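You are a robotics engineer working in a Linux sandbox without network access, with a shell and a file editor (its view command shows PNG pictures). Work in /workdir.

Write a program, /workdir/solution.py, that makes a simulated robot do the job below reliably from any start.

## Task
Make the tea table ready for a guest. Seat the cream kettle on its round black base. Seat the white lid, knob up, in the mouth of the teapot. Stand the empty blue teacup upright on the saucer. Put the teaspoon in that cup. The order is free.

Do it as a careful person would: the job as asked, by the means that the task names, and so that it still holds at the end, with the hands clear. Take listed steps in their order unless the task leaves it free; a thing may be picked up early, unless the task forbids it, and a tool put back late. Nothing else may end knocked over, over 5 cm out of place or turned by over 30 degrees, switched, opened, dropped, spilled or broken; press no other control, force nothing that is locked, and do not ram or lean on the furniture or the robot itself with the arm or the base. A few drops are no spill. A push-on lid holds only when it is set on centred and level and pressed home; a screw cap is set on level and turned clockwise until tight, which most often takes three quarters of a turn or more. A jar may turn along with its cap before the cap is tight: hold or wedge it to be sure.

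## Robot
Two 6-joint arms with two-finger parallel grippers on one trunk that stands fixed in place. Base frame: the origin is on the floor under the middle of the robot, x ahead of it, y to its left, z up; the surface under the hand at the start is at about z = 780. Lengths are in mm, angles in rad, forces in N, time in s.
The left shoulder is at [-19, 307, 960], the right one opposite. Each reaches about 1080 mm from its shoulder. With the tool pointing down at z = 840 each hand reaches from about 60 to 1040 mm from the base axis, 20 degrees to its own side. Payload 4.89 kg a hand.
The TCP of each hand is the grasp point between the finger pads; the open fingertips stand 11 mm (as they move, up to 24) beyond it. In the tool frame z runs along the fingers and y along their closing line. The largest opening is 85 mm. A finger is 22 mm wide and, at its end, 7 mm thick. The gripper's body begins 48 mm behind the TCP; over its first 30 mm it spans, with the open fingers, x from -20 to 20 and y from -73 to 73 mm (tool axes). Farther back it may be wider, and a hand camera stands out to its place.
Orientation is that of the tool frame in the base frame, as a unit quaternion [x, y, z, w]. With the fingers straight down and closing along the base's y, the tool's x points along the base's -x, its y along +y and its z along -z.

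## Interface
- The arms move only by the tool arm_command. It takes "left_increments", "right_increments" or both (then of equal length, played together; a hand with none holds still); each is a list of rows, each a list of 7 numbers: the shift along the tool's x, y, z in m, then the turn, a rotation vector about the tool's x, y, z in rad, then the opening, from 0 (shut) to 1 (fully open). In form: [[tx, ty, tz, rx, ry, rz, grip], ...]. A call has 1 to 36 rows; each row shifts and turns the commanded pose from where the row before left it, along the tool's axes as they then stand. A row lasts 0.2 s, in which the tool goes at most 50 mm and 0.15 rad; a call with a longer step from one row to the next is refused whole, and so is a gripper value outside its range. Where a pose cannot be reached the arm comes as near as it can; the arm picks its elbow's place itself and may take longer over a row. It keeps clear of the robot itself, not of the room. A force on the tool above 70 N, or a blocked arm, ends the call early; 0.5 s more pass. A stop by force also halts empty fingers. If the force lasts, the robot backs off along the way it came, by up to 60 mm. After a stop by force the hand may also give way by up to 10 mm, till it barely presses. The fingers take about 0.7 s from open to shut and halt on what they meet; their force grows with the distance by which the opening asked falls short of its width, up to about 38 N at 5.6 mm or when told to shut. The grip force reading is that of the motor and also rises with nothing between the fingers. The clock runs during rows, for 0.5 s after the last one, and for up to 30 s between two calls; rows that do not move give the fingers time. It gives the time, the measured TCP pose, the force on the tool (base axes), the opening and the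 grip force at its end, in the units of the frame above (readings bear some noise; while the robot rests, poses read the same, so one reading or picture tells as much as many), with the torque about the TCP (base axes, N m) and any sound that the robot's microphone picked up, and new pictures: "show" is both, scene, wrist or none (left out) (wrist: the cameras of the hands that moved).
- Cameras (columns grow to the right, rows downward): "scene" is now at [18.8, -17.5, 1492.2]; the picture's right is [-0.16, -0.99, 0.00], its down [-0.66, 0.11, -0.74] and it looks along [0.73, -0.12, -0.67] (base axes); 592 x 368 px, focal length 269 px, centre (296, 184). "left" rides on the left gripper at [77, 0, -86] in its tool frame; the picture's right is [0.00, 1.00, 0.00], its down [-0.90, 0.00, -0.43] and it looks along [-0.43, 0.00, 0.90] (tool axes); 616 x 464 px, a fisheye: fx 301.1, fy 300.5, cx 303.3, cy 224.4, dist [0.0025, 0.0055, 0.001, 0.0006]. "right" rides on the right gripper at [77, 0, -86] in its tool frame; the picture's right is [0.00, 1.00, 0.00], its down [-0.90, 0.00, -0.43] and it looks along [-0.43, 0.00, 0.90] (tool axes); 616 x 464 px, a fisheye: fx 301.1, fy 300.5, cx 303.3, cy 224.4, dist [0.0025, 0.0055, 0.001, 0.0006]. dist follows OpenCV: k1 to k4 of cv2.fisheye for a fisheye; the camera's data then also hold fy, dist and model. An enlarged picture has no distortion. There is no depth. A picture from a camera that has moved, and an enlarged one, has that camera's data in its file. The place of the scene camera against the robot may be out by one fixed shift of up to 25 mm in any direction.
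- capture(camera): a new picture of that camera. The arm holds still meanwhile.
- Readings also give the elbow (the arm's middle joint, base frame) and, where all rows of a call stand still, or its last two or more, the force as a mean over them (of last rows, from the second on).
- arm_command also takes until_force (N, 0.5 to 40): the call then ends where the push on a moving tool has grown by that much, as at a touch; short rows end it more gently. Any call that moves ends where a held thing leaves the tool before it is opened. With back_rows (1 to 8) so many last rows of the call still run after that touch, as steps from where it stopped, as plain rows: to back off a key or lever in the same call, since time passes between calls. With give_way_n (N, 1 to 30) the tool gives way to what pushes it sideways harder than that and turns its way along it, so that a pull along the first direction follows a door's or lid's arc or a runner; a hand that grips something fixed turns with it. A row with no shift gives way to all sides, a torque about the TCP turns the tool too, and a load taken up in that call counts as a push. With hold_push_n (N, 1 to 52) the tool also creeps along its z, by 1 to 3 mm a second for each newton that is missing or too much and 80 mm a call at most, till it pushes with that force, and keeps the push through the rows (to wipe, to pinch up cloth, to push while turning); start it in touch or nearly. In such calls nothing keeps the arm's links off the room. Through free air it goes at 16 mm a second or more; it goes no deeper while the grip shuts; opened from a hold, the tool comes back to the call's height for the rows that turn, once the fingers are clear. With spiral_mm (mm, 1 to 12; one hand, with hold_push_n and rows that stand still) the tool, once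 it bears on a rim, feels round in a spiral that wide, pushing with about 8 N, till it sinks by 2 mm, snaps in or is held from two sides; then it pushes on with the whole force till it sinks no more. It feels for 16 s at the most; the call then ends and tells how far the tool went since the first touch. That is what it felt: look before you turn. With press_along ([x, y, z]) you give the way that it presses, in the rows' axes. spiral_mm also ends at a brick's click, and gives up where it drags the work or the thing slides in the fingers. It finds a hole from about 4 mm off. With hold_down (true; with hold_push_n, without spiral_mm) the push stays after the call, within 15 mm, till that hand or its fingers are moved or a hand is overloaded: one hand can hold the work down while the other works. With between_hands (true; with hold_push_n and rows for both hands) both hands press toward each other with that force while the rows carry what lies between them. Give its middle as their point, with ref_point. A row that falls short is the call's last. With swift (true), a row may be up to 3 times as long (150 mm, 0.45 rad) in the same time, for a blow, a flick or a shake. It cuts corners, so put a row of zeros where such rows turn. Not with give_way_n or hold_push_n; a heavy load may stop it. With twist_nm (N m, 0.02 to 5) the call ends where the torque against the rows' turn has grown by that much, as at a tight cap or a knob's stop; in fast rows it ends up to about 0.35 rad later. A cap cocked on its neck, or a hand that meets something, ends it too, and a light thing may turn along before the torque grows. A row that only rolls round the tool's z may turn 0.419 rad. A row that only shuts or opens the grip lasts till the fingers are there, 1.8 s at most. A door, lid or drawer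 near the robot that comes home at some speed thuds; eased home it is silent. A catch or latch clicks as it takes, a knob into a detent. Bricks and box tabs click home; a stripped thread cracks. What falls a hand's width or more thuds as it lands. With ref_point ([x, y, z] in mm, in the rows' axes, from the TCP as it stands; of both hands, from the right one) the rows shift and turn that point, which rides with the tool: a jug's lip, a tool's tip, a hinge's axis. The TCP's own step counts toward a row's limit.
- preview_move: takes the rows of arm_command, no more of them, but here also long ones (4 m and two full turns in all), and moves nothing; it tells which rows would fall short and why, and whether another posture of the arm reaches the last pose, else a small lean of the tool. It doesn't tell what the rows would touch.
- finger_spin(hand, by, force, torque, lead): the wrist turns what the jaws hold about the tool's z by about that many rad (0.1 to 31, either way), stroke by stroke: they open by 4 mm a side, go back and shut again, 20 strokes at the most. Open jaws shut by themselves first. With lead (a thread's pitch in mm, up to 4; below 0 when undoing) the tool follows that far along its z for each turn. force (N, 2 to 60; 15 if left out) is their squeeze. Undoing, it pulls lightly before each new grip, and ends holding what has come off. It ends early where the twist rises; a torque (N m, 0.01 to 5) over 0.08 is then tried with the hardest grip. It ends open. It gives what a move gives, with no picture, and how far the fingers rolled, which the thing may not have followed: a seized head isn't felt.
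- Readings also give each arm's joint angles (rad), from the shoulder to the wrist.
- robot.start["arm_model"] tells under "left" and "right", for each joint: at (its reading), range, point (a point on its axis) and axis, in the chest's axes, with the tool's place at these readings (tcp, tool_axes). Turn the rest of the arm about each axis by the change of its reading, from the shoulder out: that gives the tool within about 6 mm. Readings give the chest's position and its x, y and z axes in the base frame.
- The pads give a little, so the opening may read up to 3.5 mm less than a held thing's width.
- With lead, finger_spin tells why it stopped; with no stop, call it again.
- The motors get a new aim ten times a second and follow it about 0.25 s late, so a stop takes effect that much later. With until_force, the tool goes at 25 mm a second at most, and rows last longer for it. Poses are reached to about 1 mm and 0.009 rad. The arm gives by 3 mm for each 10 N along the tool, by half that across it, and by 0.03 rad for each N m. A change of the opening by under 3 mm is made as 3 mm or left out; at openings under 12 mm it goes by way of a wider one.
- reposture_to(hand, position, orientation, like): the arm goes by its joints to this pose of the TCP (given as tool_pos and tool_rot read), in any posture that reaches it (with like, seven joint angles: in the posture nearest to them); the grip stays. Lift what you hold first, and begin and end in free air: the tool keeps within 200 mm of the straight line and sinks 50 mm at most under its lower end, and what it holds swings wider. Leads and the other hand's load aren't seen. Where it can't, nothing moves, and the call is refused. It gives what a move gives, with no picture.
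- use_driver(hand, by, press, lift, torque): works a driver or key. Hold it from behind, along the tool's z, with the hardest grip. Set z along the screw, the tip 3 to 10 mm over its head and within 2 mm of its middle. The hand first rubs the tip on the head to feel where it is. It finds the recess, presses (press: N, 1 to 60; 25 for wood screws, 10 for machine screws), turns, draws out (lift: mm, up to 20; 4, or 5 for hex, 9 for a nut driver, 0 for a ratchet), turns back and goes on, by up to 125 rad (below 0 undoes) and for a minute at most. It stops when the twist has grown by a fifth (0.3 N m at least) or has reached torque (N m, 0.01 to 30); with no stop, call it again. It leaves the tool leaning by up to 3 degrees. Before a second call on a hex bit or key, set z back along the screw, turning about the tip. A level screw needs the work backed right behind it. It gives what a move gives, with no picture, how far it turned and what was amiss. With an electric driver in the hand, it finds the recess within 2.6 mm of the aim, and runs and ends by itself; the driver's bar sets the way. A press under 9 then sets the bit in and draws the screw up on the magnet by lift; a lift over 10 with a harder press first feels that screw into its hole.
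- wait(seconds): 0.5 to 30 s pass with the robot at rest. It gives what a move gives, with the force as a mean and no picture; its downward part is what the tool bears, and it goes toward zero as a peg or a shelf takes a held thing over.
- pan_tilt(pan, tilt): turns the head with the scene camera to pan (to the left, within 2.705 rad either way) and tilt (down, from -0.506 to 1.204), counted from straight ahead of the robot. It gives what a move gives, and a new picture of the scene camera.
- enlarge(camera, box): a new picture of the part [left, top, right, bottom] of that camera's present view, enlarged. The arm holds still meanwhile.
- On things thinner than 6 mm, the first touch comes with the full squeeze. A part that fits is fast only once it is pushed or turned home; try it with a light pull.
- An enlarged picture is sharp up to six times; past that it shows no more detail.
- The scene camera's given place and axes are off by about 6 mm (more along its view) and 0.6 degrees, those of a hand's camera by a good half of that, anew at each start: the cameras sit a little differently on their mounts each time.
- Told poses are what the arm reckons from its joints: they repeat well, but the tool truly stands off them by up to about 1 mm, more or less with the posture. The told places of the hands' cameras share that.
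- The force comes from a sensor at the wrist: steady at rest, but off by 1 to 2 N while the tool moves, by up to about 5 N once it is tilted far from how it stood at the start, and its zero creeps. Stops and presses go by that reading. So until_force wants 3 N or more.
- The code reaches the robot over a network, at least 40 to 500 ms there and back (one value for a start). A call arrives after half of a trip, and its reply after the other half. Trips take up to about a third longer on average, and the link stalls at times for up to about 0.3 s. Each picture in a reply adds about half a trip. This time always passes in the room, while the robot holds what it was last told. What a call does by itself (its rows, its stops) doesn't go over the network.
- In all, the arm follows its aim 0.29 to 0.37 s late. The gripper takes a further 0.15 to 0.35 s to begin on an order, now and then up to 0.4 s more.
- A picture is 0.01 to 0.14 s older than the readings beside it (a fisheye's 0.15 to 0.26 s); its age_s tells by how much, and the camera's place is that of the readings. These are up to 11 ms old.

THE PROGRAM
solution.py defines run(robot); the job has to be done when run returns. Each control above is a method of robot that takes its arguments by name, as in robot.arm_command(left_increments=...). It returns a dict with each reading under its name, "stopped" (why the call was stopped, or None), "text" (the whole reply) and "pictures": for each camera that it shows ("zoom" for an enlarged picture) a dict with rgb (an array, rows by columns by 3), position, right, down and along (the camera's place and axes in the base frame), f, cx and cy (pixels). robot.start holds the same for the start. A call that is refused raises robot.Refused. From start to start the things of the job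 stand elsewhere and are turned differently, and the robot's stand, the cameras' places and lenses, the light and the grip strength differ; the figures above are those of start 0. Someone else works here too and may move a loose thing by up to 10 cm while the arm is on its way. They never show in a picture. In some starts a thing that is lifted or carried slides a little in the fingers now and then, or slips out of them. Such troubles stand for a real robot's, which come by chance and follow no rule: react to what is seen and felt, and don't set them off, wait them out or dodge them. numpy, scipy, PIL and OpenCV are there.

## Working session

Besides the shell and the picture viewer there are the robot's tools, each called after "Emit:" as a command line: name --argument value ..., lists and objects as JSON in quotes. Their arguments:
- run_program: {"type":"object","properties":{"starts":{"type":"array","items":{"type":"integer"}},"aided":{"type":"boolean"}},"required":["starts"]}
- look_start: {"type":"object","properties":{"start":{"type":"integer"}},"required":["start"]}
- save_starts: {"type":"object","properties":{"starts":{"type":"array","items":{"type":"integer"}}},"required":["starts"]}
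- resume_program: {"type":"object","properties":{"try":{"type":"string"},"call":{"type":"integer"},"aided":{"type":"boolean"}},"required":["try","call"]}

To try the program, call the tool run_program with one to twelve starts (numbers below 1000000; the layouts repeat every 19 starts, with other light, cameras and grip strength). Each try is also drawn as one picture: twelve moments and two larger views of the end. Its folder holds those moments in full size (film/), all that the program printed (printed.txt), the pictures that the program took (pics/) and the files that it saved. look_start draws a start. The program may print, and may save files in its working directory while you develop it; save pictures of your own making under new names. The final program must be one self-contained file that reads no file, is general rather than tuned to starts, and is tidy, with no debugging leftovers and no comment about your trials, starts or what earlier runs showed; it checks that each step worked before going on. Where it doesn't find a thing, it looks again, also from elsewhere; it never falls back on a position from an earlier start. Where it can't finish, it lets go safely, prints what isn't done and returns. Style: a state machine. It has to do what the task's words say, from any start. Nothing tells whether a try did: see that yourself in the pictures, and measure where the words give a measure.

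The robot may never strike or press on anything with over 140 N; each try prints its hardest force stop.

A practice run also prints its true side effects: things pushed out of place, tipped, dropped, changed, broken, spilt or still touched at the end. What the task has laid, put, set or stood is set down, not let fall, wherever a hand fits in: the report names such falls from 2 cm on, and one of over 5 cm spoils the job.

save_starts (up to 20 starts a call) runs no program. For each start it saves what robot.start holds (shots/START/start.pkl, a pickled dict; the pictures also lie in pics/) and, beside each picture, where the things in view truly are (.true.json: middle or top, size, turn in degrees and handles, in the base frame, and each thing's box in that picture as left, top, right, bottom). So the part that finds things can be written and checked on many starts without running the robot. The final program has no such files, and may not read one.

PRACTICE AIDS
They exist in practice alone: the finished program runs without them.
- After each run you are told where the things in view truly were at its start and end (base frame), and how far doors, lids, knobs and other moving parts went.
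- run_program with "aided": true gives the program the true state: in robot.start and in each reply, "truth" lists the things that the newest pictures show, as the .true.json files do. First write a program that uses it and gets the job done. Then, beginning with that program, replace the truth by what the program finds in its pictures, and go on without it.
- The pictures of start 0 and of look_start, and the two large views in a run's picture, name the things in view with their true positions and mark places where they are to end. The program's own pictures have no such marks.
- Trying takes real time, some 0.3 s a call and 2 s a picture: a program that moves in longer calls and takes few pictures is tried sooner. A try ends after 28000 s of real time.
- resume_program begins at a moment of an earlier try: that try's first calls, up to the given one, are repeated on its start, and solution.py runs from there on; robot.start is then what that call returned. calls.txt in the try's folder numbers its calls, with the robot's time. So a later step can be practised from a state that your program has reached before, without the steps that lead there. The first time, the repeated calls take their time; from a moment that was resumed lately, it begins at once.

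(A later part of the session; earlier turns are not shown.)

```bash
cd /workdir && cat parts/70_machine.py
```

```text
# ---------------------------------------------------------------- the state machine

State = Enum("State", "PREPARE SURVEY CHOOSE LOOK TURN APPROACH GRASP CARRY ALIGN SET_DOWN RELEASE CHECK "
                      "RECOVER PARK PUT_DOWN INSPECT FINISH DONE")

# Views of the table: x and y of the point looked at (table frame), distance, lean, roll.
SURVEY_VIEWS = [(-260, 0, 460, 0, 0), (-100, 0, 370, 0, 1.5), (-60, 0, 400, 0, -1.5), (-60, 0, 440, 0.7, 0),
                (40, 120, 480, 0, 0), (260, 130, 480, 0, 0), (260, -120, 480, 0, 0)]
# Where one view is not enough: how far the next ones go aside and lean.
OTHER_SIDES = [(0.0, 0.0), (0.5, 0.35), (-0.5, 0.35)]
MOST_TRIES = 10
MOST_SURVEYS = 5
MOST_STEPS = 300


class TeaTable:
    def __init__(self, robot):
        self.robot = robot
        self.jobs = [CupJob(), LidJob(), KettleJob(), SpoonJob()]
        self.done = set()
        self.places = {}      # the pose of each thing that is known and not held
        self.lost = set()     # the things that were not found again
        self.surveys = 0
        self.room = self.arm = self.planner = None
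        self.job = self.plan = None
        self.way_out = 0.0    # how far the fingers have to draw back to be clear
        self.tare = 0.0       # the downward force read with the hand empty
        self.held = None      # the pose of the held thing in the tool's frame
        self.origin = None    # where it was taken from

    def run(self):
        state = State.PREPARE
        for step in range(MOST_STEPS, 0, -1):
            state = State.FINISH if step == 1 else state
            try:
                state = getattr(self, state.name.lower())()
            except (Trouble, self.robot.Refused) as trouble:
                print(f"{state.name.lower()}: {trouble}")
                state = {State.PREPARE: State.FINISH, State.FINISH: State.DONE}.get(state, State.RECOVER)
            if state is State.DONE:
                break
        for job in self.jobs:
            if job not in self.done:
                print(f"Not done: {job.words}.")

    # ------------------------------------------------------------ knowing where things are

    def note(self, shape, place):
        self.places[shape] = place
        self.lost.discard(shape)
        self.room.things[shape.name] = shape.cylinders(place)

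    def others(self, shape):
        """The things that may hide this one."""
        found = [(other, place) for other, place in self.places.items() if other is not shape]
        return found + ([] if self.held is None else [(self.job.thing, self.arm.tool @ self.held)])

    def refit(self, shape, place, pictures):
        """Lay the thing's contour on the pictures; one that rests on another may be raised, or else tilted."""
        others = self.others(shape)
        if shape is BASE and any(other is KETTLE and gap(there, place) < 30 for other, there in others):
            return place, 1.0  # Too little of it shows; the kettle's height tells that it is there.
        free = self.room.clearance(placed(place[None], shape.balls), [shape.name, "clutter"], floor=False)[0]
        rests = free < 0 and any(job.thing is shape for job in self.jobs)
        upright = standing(*place[:2, 3], rests * (place[2, 3] - TABLE_Z), yaw_of(place))
        fit, share = fit_edges(shape, upright, pictures, [6, 6, 6 * rests, 0, 0, 0.04 * bool(shape.marks)], others)
        if rests and (share < shape.match + 0.1 or tilt_of(place) > 0.3):
            fit, share = fit_loose(shape, place, pictures, others)
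        if shape is LID and likeness(shape.patches[:1], fit[None], pictures)[0] < 0.6:
            return place, 0.0  # The teapot's open mouth has the lid's outline, but is dark.
        return fit, share

    def confirm(self, shape, pictures):
        """Is the thing still where it was last seen? If so its place is refined."""
        place, share = self.refit(shape, self.places[shape], pictures)
        if share >= shape.match:
            self.note(shape, place)
        return share >= shape.match

    def spot(self, shape, pictures, near=None):
        """Is the thing seen, at its last place or elsewhere? If so its place is noted."""
        beside = [name for job in self.jobs if shape.name in job.touching for name in job.touching]
        place, sure = find(shape, pictures, self.room, near, beside=beside if shape in self.places else ())
        guesses = ([self.places[shape]] if shape in self.places else []) + [place] * int(sure >= shape.sure)
        place, share = max((self.refit(shape, guess, pictures) for guess in guesses),
                           key=lambda fit: fit[1], default=(None, 0.0))
        if share >= shape.match:
            self.note(shape, place)
        return share >= shape.match

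    def view(self, shape, aside, lean):
        centre = apply(self.places[shape], shape.middle)
        return self.arm.look_at(centre, shape.size + 100, 220 + 1.5 * shape.size, lean + 0.002 * shape.size, aside,
                                without=self.job.touching)

    def locate(self, shape):
        """Look at the thing from close by, if need be from other sides, and see to its neighbours too."""
        for aside, lean in OTHER_SIDES:
            picture = self.view(shape, aside, lean)
            if self.spot(shape, [picture], self.places[shape]):
                break
        else:
            self.lost.add(shape)
            raise Trouble(f"the {shape.name} is not near its last place")
        for other, place in self.others(shape):
            in_view = visible_contour(other, place, picture, self.others(other))[2] > 0.6
            if in_view and other not in (self.job.thing, self.job.target) and not self.confirm(other, [picture]):
                self.spot(other, [picture], place)

    def is_seated(self):
        """Look whether the job's thing sits as it should, from further sides before saying no."""
        job, pictures = self.job, []
        for aside, lean in OTHER_SIDES:
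            pictures.append(self.view(job.thing, aside, lean))
            seen = [self.confirm(shape, pictures) for shape in (job.thing, job.target)]
            if all(seen) and job.misfit(self.places[job.thing], self.places[job.target]) <= 1:
                return True
        return False

    # ------------------------------------------------------------ the hand and what it holds

    def hold(self, held):
        self.held = held
        self.arm.load = np.zeros((0, 4)) if held is None else placed(held[None], self.job.thing.balls)[0]

    def has_grip(self):
        return self.job.widths[0] < self.arm.width < self.job.widths[1]

    def is_burdened(self):
        return self.arm.burden - self.tare > 5

    def hover(self, tool, distance, flipped=False):
        """Wait short of the tool's pose (in the thing's frame); tells whether the thing is still there."""
        arm, thing = self.arm, self.job.thing
        arm.set_opening(self.job.opening)
        arm.go(drawn_back(self.places[thing] @ tool, distance), flipped)
        arm.rest()
        before = self.places[thing]
        return self.spot(thing, [arm.snap()], before) and gap(self.places[thing], before) < 8

    def take(self, tool):
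        """Feel the way to the tool's pose and shut the fingers there."""
        arm = self.arm
        self.way_out, self.tare = length(tool[:3, 3] - arm.tool[:3, 3]), arm.burden
        left = arm.feel(tool, 4, 6)
        if left > 4:
            raise Trouble("the fingers met something on their way")
        if not left:
            arm.settle(tool)
        arm.set_opening(0.0)
        if not self.has_grip():
            raise Trouble(f"the fingers missed the {self.job.thing.name}")

    def see_held(self):
        """Take a picture and measure how the thing lies in the fingers."""
        thing = self.job.thing
        self.arm.rest()
        if not self.has_grip():
            raise Trouble(f"the {thing.name} has left the fingers")
        picture = self.arm.snap()
        place, share = fit_loose(thing, picture.tool @ self.held, [picture])
        if share < thing.match:
            raise Trouble(f"the {thing.name} is not seen in the fingers")
        self.hold(np.linalg.inv(picture.tool) @ place)
        if tilt_of(self.plan.grip.shut @ self.held) > self.job.swing:
            raise Trouble(f"the {thing.name} hangs askew")
        return picture

    def seated_tool(self):
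        return self.places[self.job.target] @ self.plan.seat @ np.linalg.inv(self.held)

    def lower(self, tool):
        """Bring the held thing down to about the tool's pose, till it stands."""
        arm, job, above = self.arm, self.job, shifted(tool, 10 * UP)
        if arm.tool[2, 3] > above[2, 3]:
            if arm.feel(above, 3, job.touch + 2):
                return
            arm.settle(above)
        arm.feel(shifted(tool, -8 * UP), 1.2, job.touch)

    def let_go(self):
        """Open the fingers and draw them back, once nothing hangs on them; note where the thing should be."""
        arm, job = self.arm, self.job
        if self.held is not None:
            place, target = arm.tool @ self.held, self.places[job.target]
            if gap(place, target) > 30:
                place = standing(*place[:2, 3], yaw=yaw_of(place))
            elif not self.has_grip():
                place = target @ self.plan.seat
            self.note(job.thing, place)
            self.hold(None)
        arm.set_opening(max(job.opening, arm.opening))
        for _ in range(10):
            if self.is_burdened():
                arm.set_opening(FULL_OPENING)
                arm.feel(shifted(arm.tool, -6 * UP), 2, 20)
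        self.way_out = arm.feel(drawn_back(arm.tool, self.way_out), 5, 8)
        if self.way_out:
            arm.set_opening(min(arm.opening + 17, FULL_OPENING))
            raise Trouble("the fingers caught on something as they left")

    # ------------------------------------------------------------ states

    def prepare(self):
        """Find the table, choose the nearer arm, and take the other out of the way."""
        start = self.robot.start
        pictures = [Picture(start["pictures"]["scene"])] + [
            Picture(start["pictures"][side], Arm(self.robot, side, None).tool) for side in ("left", "right")]
        table = find_table(pictures)
        for pan in (0.0, -0.8, 0.8):
            if table is None:
                pictures.append(Picture(self.robot.pan_tilt(pan=pan, tilt=0.7)["pictures"]["scene"]))
                table = find_table(pictures)
        if table is None:
            raise Trouble("the table is not seen")
        self.room = Room(table)
        self.room.things["unseen"] = [(*table.pose[:2, 3], 540, TABLE_Z, TABLE_Z + 235)]
        sides = ("left", "right") if table.pose[1, 3] > 0 else ("right", "left")
        self.arm, idle = (Arm(self.robot, side, self.room) for side in sides)
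        self.planner = Planner(self.arm)
        idle.go(pose(idle.kinematics.shoulder + [340, 170 * idle.kinematics.sign, 240], tool_axes(0.0)))
        return State.SURVEY

    def survey(self):
        """Look over the whole table, each time from other sides; the first time calibrates the camera."""
        arm, table = self.arm, self.room.table
        aside, more = OTHER_SIDES[self.surveys % len(OTHER_SIDES)]
        self.surveys += 1
        pictures = [arm.look_at(apply(table.pose, [x, y, 0]), 300, distance, max(lean, more), aside, roll, ["unseen"])
                    for x, y, distance, lean, roll in SURVEY_VIEWS]
        if "unseen" in self.room.things:
            error = calibrate(pictures, table)
            if error is None:
                raise Trouble("the pictures of the table do not agree")
            arm.camera_error = error
            for picture in pictures:
                picture.correct(error)
            self.room = arm.room = Room(find_table(pictures) or table)
        for shape in SHAPES:
            self.spot(shape, pictures)
        self.room.things["clutter"] = find_clutter(pictures, self.room)
        return State.CHOOSE

    def choose(self):
        """Take the next job; one that keeps failing lets the others go first, and the spoon waits for its cup."""
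        left = [job for job in self.jobs if job not in self.done and job.tries < MOST_TRIES]
        left = [job for job in left if not any(other.thing is job.target for other in left)]
        if not left:
            return State.INSPECT
        job = self.job = min(left, key=lambda job: job.tries // 3)
        if {job.thing, job.target} <= self.places.keys() - self.lost:
            return State.LOOK
        job.tries += 2
        return State.SURVEY if self.surveys < MOST_SURVEYS else State.CHOOSE

    def look(self):
        """See where the job's two things are now, and plan the grip and the seat."""
        job = self.job
        job.tries += 1
        self.locate(job.thing)
        self.locate(job.target)
        if job.misfit(self.places[job.thing], self.places[job.target]) <= 1:
            return State.CHECK
        self.plan = self.planner.plan(job, self.places[job.thing], self.places[job.target])
        if self.plan is not None:
            return State.APPROACH
        if job.thing is KETTLE:
            return State.TURN
        raise Trouble(f"no grip on the {job.thing.name} is within reach")

    def turn(self):
        """Lead the kettle round by the top of its handle, so that the hand can get at the handle's side."""
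        arm, place = self.arm, self.places[KETTLE]
        tools = self.planner.plan_turn(self.job, place)
        if tools is None:
            raise Trouble("the kettle can't be turned")
        tools = np.linalg.inv(place) @ tools
        if self.hover(tools[0], 60):
            self.take(self.places[KETTLE] @ tools[0])
            arm.feel(self.places[KETTLE] @ tools, 5, 25)
            place = arm.tool @ np.linalg.inv(tools[0])
            self.note(KETTLE, standing(*place[:2, 3], yaw=yaw_of(place)))
            self.let_go()
        return State.CHOOSE

    def approach(self):
        job = self.job
        return State.GRASP if self.hover(self.plan.grip.coming, job.approach, job.flipped) else State.CHOOSE

    def grasp(self):
        job, grip = self.job, self.plan.grip
        self.take(self.places[job.thing] @ grip.coming)
        self.origin = self.places.pop(job.thing)
        del self.room.things[job.thing.name]
        self.hold(np.linalg.inv(grip.shut))
        self.arm.move(shifted(self.arm.tool, job.lift * UP), 6)
        self.see_held()
        return State.CARRY

    def carry(self):
        job = self.job
        found = self.planner.way_to_seat(job, self.held, self.places[job.target], self.plan.seat)
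        if found is None:
            raise Trouble(f"no clear way to the {job.target.name}")
        self.plan.seat, way = found
        self.arm.move(way[1:], 30, job.guard)
        return State.ALIGN

    def align(self):
        """Over the target: measure the held thing again, and the target too if it shows from here."""
        target, picture = self.job.target, self.see_held()
        in_view = visible_contour(target, self.places[target], picture, self.others(target))[2] > 0.15
        if in_view and not (self.confirm(target, [picture]) or self.spot(target, [picture], self.places[target])):
            raise Trouble(f"the {target.name} is no longer there")
        above = shifted(self.seated_tool(), self.job.rise * UP)
        if length(above[:3, 3] - self.arm.tool[:3, 3]) > 12:
            self.job.tries += 1
            return State.CARRY if self.job.tries < MOST_TRIES else State.RECOVER
        self.arm.move(above, 5)
        return State.SET_DOWN

    def set_down(self):
        """Lower the thing till it touches; it is let go only if it has come down to its seat."""
        job = self.job
        self.lower(self.seated_tool())
        self.see_held()
        if job.misfit(self.arm.tool @ self.held, self.places[job.target]) > 1.3:
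            raise Trouble(f"the {job.thing.name} did not come down to its seat")
        return State.RELEASE

    def release(self):
        self.let_go()
        return State.CHECK

    def check(self):
        if not self.is_seated():
            raise Trouble(f"the {self.job.thing.name} does not sit as it should")
        self.done.add(self.job)
        return State.CHOOSE

    def recover(self):
        """After any trouble: be rid of what is held, get the hand clear, and start the job anew."""
        if self.held is None:
            return State.PUT_DOWN if self.way_out else State.CHOOSE
        self.job.tries += 1
        try:
            self.see_held()
        except Trouble:
            return State.PUT_DOWN
        return State.PARK if self.job.tries <= MOST_TRIES else State.PUT_DOWN

    def park(self):
        """Take the held thing back to a free part of the table."""
        arm, job = self.arm, self.job
        missing = job.rise - (arm.tool[2, 3] - self.seated_tool()[2, 3])
        if missing > 2 and gap(arm.tool, self.seated_tool()) < 30:
            arm.move(shifted(arm.tool, missing * UP), 6)
        way = self.planner.way_back(job, self.held, self.origin)
        if way is None:
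            return State.PUT_DOWN
        arm.move(way[1:], 30, job.guard)
        self.lower(shifted(way[-1], -job.lift * UP))
        self.let_go()
        return State.CHOOSE

    def put_down(self):
        """Lower what may be held right where it is, and let go."""
        if self.held is not None and (self.has_grip() or self.is_burdened()):
            tool = self.arm.tool
            self.lower(shifted(tool, (TABLE_Z + self.plan.grip.shut[2, 3] - tool[2, 3]) * UP))
        self.let_go()
        return State.CHOOSE

    def inspect(self):
        """Look at all that was done once more; what no longer holds is taken up again."""
        for self.job in [job for job in self.jobs if job in self.done]:
            self.done.remove(self.job)
            self.job.tries += 1
            self.check()
        return State.FINISH

    def finish(self):
        """Leave the hand empty and well above the table."""
        if self.way_out:
            self.put_down()
        if self.arm is not None:
            self.arm.go(self.arm.rest_pose(self.arm.flipped), self.arm.flipped)
        return State.DONE


def run(robot):
    TeaTable(robot).run()
```

```bash
cd /workdir && cat parts/60_jobs.py
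```

```text
# ---------------------------------------------------------------- the jobs

def aimed(tips, axes, opening):
    """The tool's pose that brings the middle between its fingertips to a point."""
    return pose(tips - fingertip(opening) * axes[:, 2], axes)


ROUND = np.arange(0, 2 * np.pi, np.pi / 12)


@dataclass
class Grip:
    """A way to hold a thing: the tool's pose in the thing's frame as it comes, and once it is shut."""
    cost: float
    coming: np.ndarray
    shut: np.ndarray


class Job:
    """Put a thing on or in its target. Sizes below are the usual ones."""
    thing = target = words = None
    flipped = False      # the wrist's posture
    opening = 30.0       # of the fingers as they come and leave
    widths = (0.0, 0.0)  # what the opening may read with the thing in the fingers
    swing = 0.6          # how far it may turn in the fingers
    approach = 60.0      # from how far back the fingers come
    lift = 25.0          # how high it is lifted off
    rise = 30.0          # from how high it is lowered
    depth = 0.0          # how high its foot then lies over the target's
    guard = None         # N that stop the arm while it is carried
    touch = 3.5          # N that tell that it stands
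    play = (10.0, 4.0, 0.1)  # how far off centre, too high and tilted it may end

    def __init__(self):
        self.tries = 0
        self.touching = [self.thing.name, self.target.name] + [SAUCER.name] * (self.target is CUP)

    def grips(self):
        raise NotImplementedError

    def seats(self):
        """The poses in which the thing may end, in the target's frame."""
        return [pose(self.depth * UP, turn(yaw * UP)) for yaw in ROUND]

    def misfit(self, place, target):
        """How far the thing is from being seated; up to 1 is good."""
        errors = gap(place, target), abs(place[2, 3] - target[2, 3] - self.depth), tilt_of(place)
        return (np.array(errors) / self.play).max()


class CupJob(Job):
    """The cup is pinched by its wall, away from the handle."""
    thing, target, words = CUP, SAUCER, "the blue cup on the saucer"
    opening, widths, depth = 26.0, (2.0, 11.0), 5.0

    def grips(self):
        for side, way, lean in product(ROUND[4:-3], (1, -1), (0, 0.3)):
            wall = aimed(np.array([38.0, 0, 38]), turn([0, 0.15, 0]) @ tool_axes(way * np.pi / 2, lean), 3)
            yield Grip(2 * lean, spun(side) @ wall, spun(side) @ wall)


class LidJob(Job):
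    """The lid is pinched by its knob."""
    thing, target, words = LID, TEAPOT, "the lid in the teapot"
    opening, widths, depth, rise, play = 44.0, (12.0, 23.0), 109.5, 24.0, (5.0, 3.0, 0.07)

    def grips(self):
        for azimuth, lean in product(ROUND, (0, 0.2, 0.35, 0.5, 0.65)):
            axes = tool_axes(azimuth, lean)
            tool = aimed(35 * UP + (9 - 5 * lean) * axes[:, 2], axes, 19)
            yield Grip(lean, tool, tool)


class SpoonJob(Job):
    """The spoon is pinched by the sides of its handle, and leaned on the cup's rim, bowl down."""
    thing, target, words = SPOON, CUP, "the spoon in the cup"
    widths, rise = (2.0, 11.0), 65.0

    def grips(self):
        for along, lean, skew in product((78, 92), (0, 0.2, -0.2, 0.4), (0, 0.1, -0.1, 0.2, -0.2)):
            tips = np.array([along, 0, 1.5 + 11 * abs(np.sin(lean))])
            coming, shut = (aimed(tips, tool_axes(yaw, lean), 7) for yaw in (skew, 0.0))
            yield Grip(4 * abs(skew) + 3 * abs(lean) + (along - 78) / 14, coming, shut)

    def seats(self):
        return [spun(yaw) @ pose([7.0, 0, 17], turn([0, -0.68, 0])) for yaw in ROUND[3:-2]]

    def misfit(self, place, target):
        bowl = apply(np.linalg.inv(target) @ place, [0, 0, 5])
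        return max(length(bowl[:2]) / 28, abs(bowl[2] - 20) / 18)


class KettleJob(Job):
    """The kettle is too heavy for a pinch: the fingers wrap its handle under the top bar, the palm against it."""
    thing, target, words = KETTLE, BASE, "the kettle on its base"
    flipped, opening, widths, swing, approach, lift = True, 51.0, (14.0, 32.0), 0.075, 95.0, 42.0
    guard, depth, rise, touch, play = 6.0, 16.0, 26.0, 12.0, (8.0, 2.6, 0.024)

    def grips(self):
        for cost, lean, reach in ((0.0, 1.69, 88.0), (2.0, 1.62, 87.0)):
            tool = pose([reach, 0, 155], tool_axes(np.pi, lean, np.pi))
            yield Grip(cost, tool, tool)


class KettleLeading(Job):
    """To turn the kettle on the table, the top bar of its handle is pinched from above."""
    thing, target, opening = KETTLE, BASE, KettleJob.opening

    def grips(self):
        for lean, azimuth, side in product((0, 0.2, 0.35, 0.5, 0.65), ROUND[::2], (1, -1)):
            z = tool_axes(azimuth, lean)[:, 2]
            y = side * unit(np.cross([1, 0, 0], z))
            tool = aimed([94, 0, 180] + 12 * z, np.column_stack([np.cross(y, z), y, z]), 22)
            yield Grip(lean, tool, tool)


@dataclass
class Plan:
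    grip: Grip
    seat: np.ndarray


class Planner:
    """Chooses grips, seats and ways that the arm can reach and that keep clear of the room."""

    def __init__(self, arm):
        self.arm = arm
        self.dice = np.random.default_rng(0)

    def whim(self, job, count):
        """Random costs, so that a job that has failed is not tried the same way again and again."""
        return self.dice.uniform(0, 0.25 * max(job.tries - 2, 0), count)

    def unease(self, tools, job):
        """A cost for each pose of the open hand: infinite out of reach or in touch with something."""
        postures, easy = self.arm.kinematics.inverse(tools, job.flipped)
        free = self.arm.clearance(postures, job.opening, np.zeros((0, 4)), [job.thing.name], floor=False)
        cost = 0.1 * np.abs(postures[:, 5]) + 2 * ramp(free, 35, 0)
        cost += 0.5 * ramp(postures[:, 2], 0.6, 0.2) + 0.5 * ramp(np.abs(np.sin(postures[:, 4])), 0.55, 0.3)
        return np.where(easy & (free > 4), cost, np.inf)

    def stroke_unease(self, tools, job, height):
        """The cost of coming to these poses and of leaving them, along the fingers and upward."""
        back, up = tools.copy(), tools.copy()
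        back[:, :3, 3] -= job.approach * tools[:, :3, 2]
        up[:, 2, 3] += height
        return np.max([self.unease(poses, job) for poses in (tools, (tools + back) / 2, back, up)], 0)

    def seat_unease(self, job, ends, yaw):
        """The cost of each of these places for the thing, the more the farther it is turned from that yaw."""
        free = self.arm.room.clearance(placed(ends, job.thing.balls), job.touching, floor=False)
        return np.where(free > 4, 2 * ramp(free, 35, 0), np.inf) + 0.15 * np.abs(wrap(bearing(ends[:, :3, 0]) - yaw))

    def carry(self, job, start, end, held):
        """Corners of a way between two poses that keeps the load clear and, while it can, low."""
        load = placed(held[None], job.thing.balls)[0]

        def leeway(tools):
            return self.arm.leeway(tools, 25.0, job.flipped, load, without=[job.thing.name])

        need = np.clip(min(leeway(start[None]), leeway(end[None])) - 2, -2, 10)
        for extra, low_share in product((0, 40, 90, 150), (0.7, 0.4, 0)):
            across, top = (end - start)[:3, 3] * [1, 1, 0], max(start[2, 3], end[2, 3]) + extra
            corner = shifted(start, low_share * across)
            way = [start, corner, shifted(corner, (top - start[2, 3]) * UP), shifted(end, (top - end[2, 3]) * UP), end]
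            if leeway(line(*way, spacing=20)) > need:
                return np.array(way)
        return None

    def plan(self, job, place, target):
        """The easiest way to do the job from where things are, or None."""
        grips, seats = list(job.grips()), job.seats()
        costs = self.stroke_unease(place @ np.array([grip.coming for grip in grips]), job, job.lift)
        costs += [grip.cost for grip in grips] + self.whim(job, len(grips))
        ends = target @ np.array(seats)
        seat_costs = self.seat_unease(job, ends, yaw_of(place))
        choices = []
        for index in np.argsort(costs)[:40]:
            if np.isfinite(costs[index]):
                totals = costs[index] + seat_costs + self.stroke_unease(ends @ grips[index].shut, job, job.rise)
                choices += [(total, index, seat) for seat, total in enumerate(totals) if np.isfinite(total)]
        for _, index, seat in sorted(choices)[:25]:
            grip = grips[index]
            start, end = shifted(place @ grip.coming, job.lift * UP), shifted(ends[seat] @ grip.shut, job.rise * UP)
            if self.carry(job, start, end, np.linalg.inv(grip.shut)) is not None:
                return Plan(grip, seats[seat])
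        return None

    def way_to_seat(self, job, held, target, planned):
        """A seat for the held thing, if possible the planned one, and the way over it; or None."""
        seats = job.seats()
        ends = target @ np.array(seats)
        tools = ends @ np.linalg.inv(held)
        costs = self.seat_unease(job, ends, yaw_of(target @ planned)) + self.stroke_unease(tools, job, job.rise)
        options = [planned] + [seats[index] for index in np.argsort(costs)[:np.isfinite(costs).sum()]]
        for seat in options:
            way = self.carry(job, self.arm.tool, shifted(target @ seat @ np.linalg.inv(held), job.rise * UP), held)
            if way is not None:
                return seat, way
        return None

    def way_back(self, job, held, origin):
        """A way that brings the held thing over a free part of the table near its origin, or None."""
        room = self.arm.room
        points = np.r_[origin[None, :3, 3], room.table.grid(35.0, -100).reshape(-1, 3)]
        places = np.array([standing(x, y, yaw=yaw_of(origin)) for x, y, _ in points])
        tools = places @ np.linalg.inv(held)
        free = room.clearance(placed(places, job.thing.balls[::3]), floor=False)
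        from_target = room.distance(points + 10 * UP, set(room.things) - {job.target.name}) - job.thing.size
        costs = self.stroke_unease(tools, job, job.rise) + length(points - points[0]) / 200
        costs += np.where(free > 8, ramp(free, 40, 0) + 3 * ramp(from_target, 100, 0), np.inf)
        for index in np.argsort(costs)[:min(12, np.isfinite(costs).sum())]:
            way = self.carry(job, self.arm.tool, shifted(tools[index], job.lift * UP), held)
            if way is not None:
                return way
        return None

    def kettle_way(self, job, place):
        """A short way over the table to a place where the kettle is easy to take.

        Led by its handle, the kettle follows like a trailer whose axle lies behind its middle.
        """
        room, grip = self.arm.room, next(job.grips()).coming
        axle = pose([-40, 0, 0])
        moves = [axle @ spun(yaw) @ np.linalg.inv(axle) for yaw in (0.2, -0.2)] + [pose([x, 0, 0]) for x in (25, -15)]

        def margins(places):
            free = room.clearance(placed(places, KETTLE.balls[::3]), [KETTLE.name], floor=False)
            return np.c_[room.table.inset(places[:, :3, 3]), free]

        ways, seen, best = place[None, None], set(), (np.inf, None)
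        least = np.minimum(margins(place[None])[0] - 4, (85, 22))
        while len(ways) and 0.05 * ways.shape[1] < min(best[0], 2.5):
            inset, free = margins(ways[:, -1]).T
            costs = self.stroke_unease(ways[:, -1] @ grip, job, job.lift) + 0.05 * ways.shape[1]
            costs += 2 * ramp(inset, 100, 60) + ramp(free, 35, 10)
            best = min(best, (costs.min(), ways[costs.argmin()]), key=lambda entry: entry[0])
            longer = []
            for way, move in product(ways[(inset > least[0]) & (free > least[1])], moves):
                end = way[-1] @ move
                cell = tuple(np.round([*end[:2, 3] / 18, yaw_of(end) / 0.19]))
                if cell not in seen:
                    seen.add(cell)
                    longer.append(np.concatenate([way, end[None]]))
            ways = np.array(longer)
        return best[1]

    def plan_turn(self, job, place):
        """The tool's poses that lead the kettle as far along its way as one grip can, or None."""
        way, leading = self.kettle_way(job, place), KettleLeading()
        best = ((1, 0.0), None)
        for grip in leading.grips() if way is not None else ():
            tools = way @ grip.shut
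            costs = np.maximum.accumulate(self.stroke_unease(tools, leading, 0.0))
            count = np.isfinite(costs).sum()
            rank = (count, -costs[count - 1] - grip.cost - self.whim(job, 1)[0])
            if rank > best[0] and self.arm.leeway(line(drawn_back(tools[0], 60), tools[0]), leading.opening) > 1:
                best = (rank, tools[:count])
        return best[1]
```

```bash
cd /workdir && cat parts/50_arm.py
```

```text
# ---------------------------------------------------------------- the arm and the room

JOINTS = [0, 1, 3, 4, 5, 6]
VIEW_CHANGES = sorted(
    (lean + 0.4 * abs(swing) + farther / 500 + 0.15 * abs(spin), lean, swing, farther, spin)
    for lean, swing, farther, spin in product(
        np.arange(0, 1.1, 0.1), (0, -0.3, 0.3, -0.6, 0.6), (0, 60, 130), (0, -1.4, 1.4)))


class Kinematics:
    """A six-joint arm with three parallel joints. Works on whole arrays of poses or postures."""

    def __init__(self, start, side):
        model = start["arm_model"][side]
        points, axes = np.array(model["point"])[JOINTS], np.array(model["axis"])[JOINTS]
        self.sign = 1.0 if side == "right" else -1.0
        self.shoulder = points[0] + start["chest position"]
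        self.upper, self.fore = length(np.cross(points[2:4] - points[1:3], axes[1]))
        self.offset = abs((points[4] - points[0]) @ axes[1])
        self.wrist = abs((points[5] - points[4]) @ axes[4])
        self.hand = abs((model["tcp"] - points[4]) @ axes[5])
        self.low, self.high = np.array(model["range"])[JOINTS].T + [[0.08], [-0.08]]

    def outward(self, point):
        return bearing(point - self.shoulder)

    def forward(self, q):
        """The tool's poses, and spheres that enclose the links."""
        azimuth = self.sign * q[:, 0]
        out, inward = heading(azimuth), self.sign * heading(azimuth + np.pi / 2)

        def pitched(angle):
            return out * np.sin(angle)[:, None] + UP * np.cos(angle)[:, None]

        elbow = self.shoulder + self.upper * pitched(q[:, 1])
        bend = elbow + self.fore * pitched(q[:, 1] + q[:, 2])
        pitch = q[:, 1] + q[:, 2] - q[:, 3]
        link = pitched(pitch + np.pi / 2)
        first = bend + self.offset * inward
        second = first + self.wrist * link
        z = inward * np.cos(q[:, 4:5]) - pitched(pitch) * np.sin(q[:, 4:5])
        x = -link * np.cos(q[:, 5:]) - self.sign * np.cross(z, link) * np.sin(q[:, 5:])
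        tools = np.tile(np.eye(4), (len(q), 1, 1))
        tools[:, :3] = np.stack([x, np.cross(z, x), z, second + self.hand * z], -1)
        balls = [(elbow, 70), (elbow + self.offset * inward, 75), (bend - 10 * inward, 55),
                 ((bend + first) / 2, 50), (first - 15 * link, 55), ((first + second) / 2, 50),
                 (second - 15 * z, 55)]
        balls += [(elbow + share * (bend - elbow), 55) for share in (0.2, 0.4, 0.6, 0.8)]
        return tools, np.stack([np.c_[centre, np.full(len(q), radius)] for centre, radius in balls], 1)

    def inverse(self, tools, flipped):
        """The joint angles for these poses, and whether each is within easy reach."""
        x, z = tools[:, :3, 0], tools[:, :3, 2]
        second = tools[:, :3, 3] - self.hand * z - self.shoulder
        radius = np.maximum(length(second[:, :2]), self.offset)
        azimuth = bearing(second) - self.sign * np.arcsin(self.offset / radius)
        out, inward = heading(azimuth), self.sign * heading(azimuth + np.pi / 2)
        way = -1.0 if flipped else 1.0
        q5 = way * np.arccos(np.clip(dot(z, inward), -1, 1))
        pitch = np.arctan2(-way * dot(z, out), -way * z[:, 2])
        link = out * np.cos(pitch)[:, None] - UP * np.sin(pitch)[:, None]
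        first = second - self.wrist * link
        ahead, above = dot(first, out), first[:, 2]
        cosine = (ahead ** 2 + above ** 2 - self.upper ** 2 - self.fore ** 2) / (2 * self.upper * self.fore)
        q3 = np.arccos(np.clip(cosine, -1, 1))
        q2 = np.arctan2(ahead, above) - np.arctan2(self.fore * np.sin(q3), self.upper + self.fore * np.cos(q3))
        middle = (self.low[3] + self.high[3]) / 2
        q4 = middle + wrap(q2 + q3 - pitch - middle)
        q6 = self.sign * np.arctan2(-dot(x, np.cross(z, link)), -dot(x, link))
        q = np.stack([self.sign * azimuth, q2, q3, q4, q5, q6], -1)
        easy = (q3 > 0.22) & (np.abs(np.sin(q5)) > 0.3) & (radius > 300)
        return q, easy & (q > self.low).all(-1) & (q < self.high).all(-1)


def gripper_balls(opening):
    """Spheres (x, y, z, radius) in the tool frame that enclose the hand and its camera."""
    tip, half = fingertip(opening), opening / 2
    finger = np.array([(6, half + 3.5, tip - 5, 5), (-6, half + 3.5, tip - 5, 5),
                       (5, half + 5, tip - 18, 7), (-5, half + 5, tip - 18, 7),
                       (0, half + 15, tip - 40, 16), (0, half / 2 + 34, -45, 18), (0, 42 + opening / 10, -68, 22)])
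    body = [(0, 0, -70, 26), (0, 0, -100, 42), (0, 0, -145, 44), (0, 0, -195, 48),
            (-42, 0, -85, 22), (55, 0, -100, 14), (81, 0, -95, 22)]
    return np.vstack([finger, finger * [1, -1, 1, 1], body])


class Room:
    """What is in the way: the table, upright cylinders on it, walls behind it and furniture beside it."""

    def __init__(self, table):
        self.table = table
        self.things = {}
        self.walls = []
        for axis, way in product((0, 1), (-1, 1)):
            normal = way * table.pose[:3, axis]
            distance = normal @ table.pose[:3, 3] + TABLE_SIZE[axis] / 2
            if distance > 0:
                self.walls.append((normal, distance + 25, axis == 0))

    def clearance(self, balls, without=(), floor=True):
        """The least distance of the spheres (last but one axis) from the room."""
        centres, z = balls[..., :3], balls[..., 2]
        free = np.hypot(np.maximum(self.table.inset(centres) + 230, 0), np.maximum(z - TABLE_Z - 100, 0))
        if floor:
            free = np.minimum(free, z - TABLE_Z)
        for normal, distance, has_shelf in self.walls:
            ahead = distance - centres @ normal
            depth, under = (170, 1360) if has_shelf else (50, 1300)
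            free = np.minimum(free, np.minimum(ahead, np.maximum(ahead - depth, under - z)))
        return (np.minimum(free, self.distance(centres, without)) - balls[..., 3]).min(-1)

    def cylinders(self, without):
        return np.reshape([row for name, rows in self.things.items() if name not in without for row in rows], (-1, 5))

    def distance(self, points, without=()):
        """How far each point is from the things on the table."""
        x, y, radius, low, high = self.cylinders(without).T
        aside = np.hypot(points[..., 0:1] - x, points[..., 1:2] - y) - radius
        over = np.maximum(low - points[..., 2:], points[..., 2:] - high)
        outside = np.hypot(np.maximum(aside, 0), np.maximum(over, 0))
        return (outside + np.minimum(np.maximum(aside, over), 0)).min(-1, initial=np.inf)


class Arm:
    """One arm with its hand and camera: plans its ways through the room and follows them."""

    def __init__(self, robot, side, room):
        self.robot, self.side, self.room = robot, side, room
        self.kinematics = Kinematics(robot.start, side)
        self.state = robot.start
        self.opening = min(self.width, FULL_OPENING)
        self.camera_error = np.zeros(6)
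        self.load = np.zeros((0, 4))

    def reading(self, name):
        return np.array(self.state[f"{self.side}_{name}"], float)

    @property
    def tool(self):
        return pose(self.reading("tool_pos"), Rotation.from_quat(self.reading("tool_rot")).as_matrix())

    @property
    def posture(self):
        return self.reading("joint angles")[JOINTS]

    @property
    def flipped(self):
        return self.posture[4] < 0

    @property
    def width(self):
        return float(self.reading("width"))

    @property
    def burden(self):
        return -self.reading("contact_force")[2]

    def clearance(self, postures, opening, load=None, without=(), floor=True):
        tools, links = self.kinematics.forward(postures)
        hand = placed(tools, np.vstack([gripper_balls(opening), self.load if load is None else load]))
        return np.minimum(self.room.clearance(links, without), self.room.clearance(hand, without, floor))

    def leeway(self, tools, opening, flipped=False, load=None, **options):
        """The least clearance on the way through these poses; far below zero if out of reach."""
        postures, easy = self.kinematics.inverse(tools, flipped)
        if not easy.all() or (np.abs(np.diff(postures, axis=0)) > 1).any():
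            return -1000.0
        return self.clearance(postures, opening, load, **options).min()

    def command(self, rows, **options):
        self.state = self.robot.arm_command(**{f"{self.side}_increments": rows}, **options)
        return self.state["stopped"]

    def follow(self, tools, step, force=None):
        """Move through the poses by that many mm a row, easing in and out. Tells why it stopped."""
        options = {"until_force": force} if force else {}
        tools = np.concatenate([self.tool[None], tools])
        spins = Rotation.from_matrix(tools[:, :3, :3])
        legs = np.maximum(length(np.diff(tools[:, :3, 3], axis=0)) / step,
                          (spins[:-1].inv() * spins[1:]).magnitude() / min(0.135, step / 150))
        way = np.r_[0, np.cumsum(legs + 1e-9)]
        count = int(way[-1]) + (3 if step > 5 and way[-1] > 1 else 1)
        pace = np.minimum(1, (np.minimum(np.arange(count), np.arange(count)[::-1]) + 1) / 3 + (step <= 5))
        at = np.minimum(np.r_[0, np.cumsum(pace)] / pace.sum() * way[-1], way[-1])
        spins = Slerp(way, spins)(at)
        places = np.stack([np.interp(at, way, tools[:, i, 3]) for i in range(3)], -1)
        rows = np.c_[spins[:-1].inv().apply(np.diff(places, axis=0)) / 1000,
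                     (spins[:-1].inv() * spins[1:]).as_rotvec(),
                     np.full(count, self.opening / FULL_OPENING)].tolist()
        for first in range(0, count, 36):
            stopped = self.command(rows[first:first + 36], **options)
            if stopped:
                return stopped
        return None

    def move(self, tools, step=45.0, force=None):
        """Follow the poses to their end, or raise."""
        tools = tools.reshape(-1, 4, 4)
        stopped = self.follow(tools, step, force)
        if stopped:
            raise Trouble(f"a move was cut short ({stopped})")
        if length(self.tool[:3, 3] - tools[-1, :3, 3]) > 12:
            raise Trouble("a move fell short of its goal")

    def feel(self, tool, step, force):
        """Move slowly to a pose, but stop at a touch. Tells how much of the way is left."""
        stopped = self.follow(tool.reshape(-1, 4, 4), step, force)
        return length(self.tool[:3, 3] - tool.reshape(-1, 4, 4)[-1, :3, 3]) if stopped else 0.0

    def settle(self, goal):
        """Take out what the last move left over."""
        for _ in range(2):
            rest = np.linalg.inv(self.tool) @ goal
            if length(rest[:3, 3]) > 0.7 or length(turn_vector(rest[:3, :3])) > 0.005:
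                self.move(goal, 10)

    def set_opening(self, opening):
        self.opening = opening
        self.command([[0, 0, 0, 0, 0, 0, opening / FULL_OPENING]] * 2)

    def rest(self, seconds=0.5):
        self.state = self.robot.wait(seconds=seconds)

    def route(self, goal):
        """Postures from here to the goal's posture that keep clear of the room, or None."""
        here = self.posture
        opening = max(self.opening, min(self.width, FULL_OPENING))
        at_ends = self.clearance(np.stack([here, goal]), opening).min()

        def retreats(posture):
            tool = self.kinematics.forward(posture[None])[0][0]
            home = -heading(self.kinematics.outward(tool[:3, 3]))
            found = [posture]
            for up, back in ((70, 0), (0, 90), (60, 80), (20, 200), (150, 60), (150, 200), (260, 150), (260, 300)):
                raised = shifted(tool, up * UP + back * home)
                postures, easy = self.kinematics.inverse(raised[None], posture[4] < 0)
                if easy[0] and abs(postures[0, 5] - posture[5]) < 1.5:
                    found.append(postures[0])
            return found

        ways = [[here, a, b, goal] for a, b in product(retreats(here), retreats(goal))]
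        best = (min(at_ends - 1, 8.0), None)
        for way in sorted(ways, key=lambda way: length(np.diff(way, axis=0)[:, :4]).sum()):
            postures = trace(way, 0.04)
            best = max(best, (self.clearance(postures, opening).min(), postures), key=lambda entry: entry[0])
            if best[1] is not None and best[0] >= min(at_ends - 1, 20.0):
                break
        return best[1]

    def go(self, tool, flipped=False):
        """Bring the tool to a pose in free air."""
        if flipped != self.flipped:
            self.flip_wrist()
        postures, easy = self.kinematics.inverse(tool[None], flipped)
        way = self.route(postures[0]) if easy[0] else None
        if way is None:
            raise Trouble("no clear way for the arm")
        self.move(np.concatenate([self.kinematics.forward(way)[0], tool[None]]))

    def rest_pose(self, flipped):
        """A pose high over the table and close to the robot."""
        azimuth = self.kinematics.outward(self.room.table.pose[:3, 3]) - self.kinematics.sign * 0.2
        return pose(self.kinematics.shoulder + 600 * heading(azimuth) + 330 * UP,
                    tool_axes(azimuth, 1.2, np.pi * flipped))

    def flip_wrist(self):
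        """Change to the wrist's other posture."""
        flipped = self.flipped
        self.go(self.rest_pose(flipped), flipped)
        after = self.rest_pose(not flipped)
        like = np.insert(self.kinematics.inverse(after[None], not flipped)[0][0], 2, 0.0)
        self.state = self.robot.reposture_to(
            hand=self.side, position=after[:3, 3].tolist(), like=like.tolist(),
            orientation=Rotation.from_matrix(after[:3, :3]).as_quat().tolist())
        if self.flipped == flipped:
            raise Trouble("the wrist did not change its posture")

    def snap(self, centre=None, radius=None):
        """An undistorted picture of the ball around the centre, or of all ahead of the fingers."""
        lens, tool = self.robot.start["pictures"][self.side], self.tool
        height, width = lens["rgb"].shape[:2]
        box = np.array([0.16 * width, 0, 0.84 * width, 0.66 * height])
        if centre is not None:
            ray = apply(np.linalg.inv(tool), centre) - CAMERA_AT
            side = np.array([ray[1], ray @ np.cross(CAMERA_ALONG, [0, 1, 0])])
            middle = (lens["cx"], lens["cy"]) + lens["f"] * unit(side) * np.arctan2(length(side), ray @ CAMERA_ALONG)
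            half = lens["f"] * np.clip(radius / length(ray), 0.15, 0.7)
            middle = np.clip(middle, 30, (width - 30, height - 30))
            box = np.clip(np.r_[middle - half, middle + half], 0, (width, height, width, height))
        reply = self.robot.enlarge(camera=self.side, box=[int(edge) for edge in box])
        picture = Picture(reply["pictures"]["zoom"], tool, min(self.width, FULL_OPENING))
        picture.correct(self.camera_error)
        picture.balance(self.room.table)
        return picture

    def view_pose(self, centre, azimuth, lean, distance, roll=0.0):
        """The pose from which the camera sees the centre clear of the fingers, leaning by that much."""
        aim = turn([0, -0.2, 0]) @ UP
        axes = tool_axes(azimuth, lean, roll) @ turn([0, 0.2, 0])
        return pose(centre - axes @ (CAMERA_AT + distance * aim), axes)

    def look_at(self, centre, radius, distance, lean=0.0, aside=0.0, roll=0.0, without=()):
        """Take a picture from the free viewpoint that comes nearest to the one asked for."""
        azimuth = self.kinematics.outward(centre) + aside
        targets = centre + ring(radius / 2, 0.0, 8)
        best = (np.inf, None)
        for cost, more, swing, farther, spin in VIEW_CHANGES:
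            if cost >= best[0]:
                break
            tool = self.view_pose(centre, azimuth + swing, lean + more, distance + farther, roll + spin)
            if self.leeway(tool[None], FULL_OPENING) > 25:
                sight = np.linspace(apply(tool, CAMERA_AT), targets, 25)[:-2]
                hidden = (self.room.distance(sight, without) < 0).any(0).mean()
                best = min(best, (cost + 1.5 * hidden, tool), key=lambda entry: entry[0])
        if best[1] is None:
            raise Trouble("no free viewpoint")
        self.go(best[1])
        self.rest()
        return self.snap(centre, radius)
```

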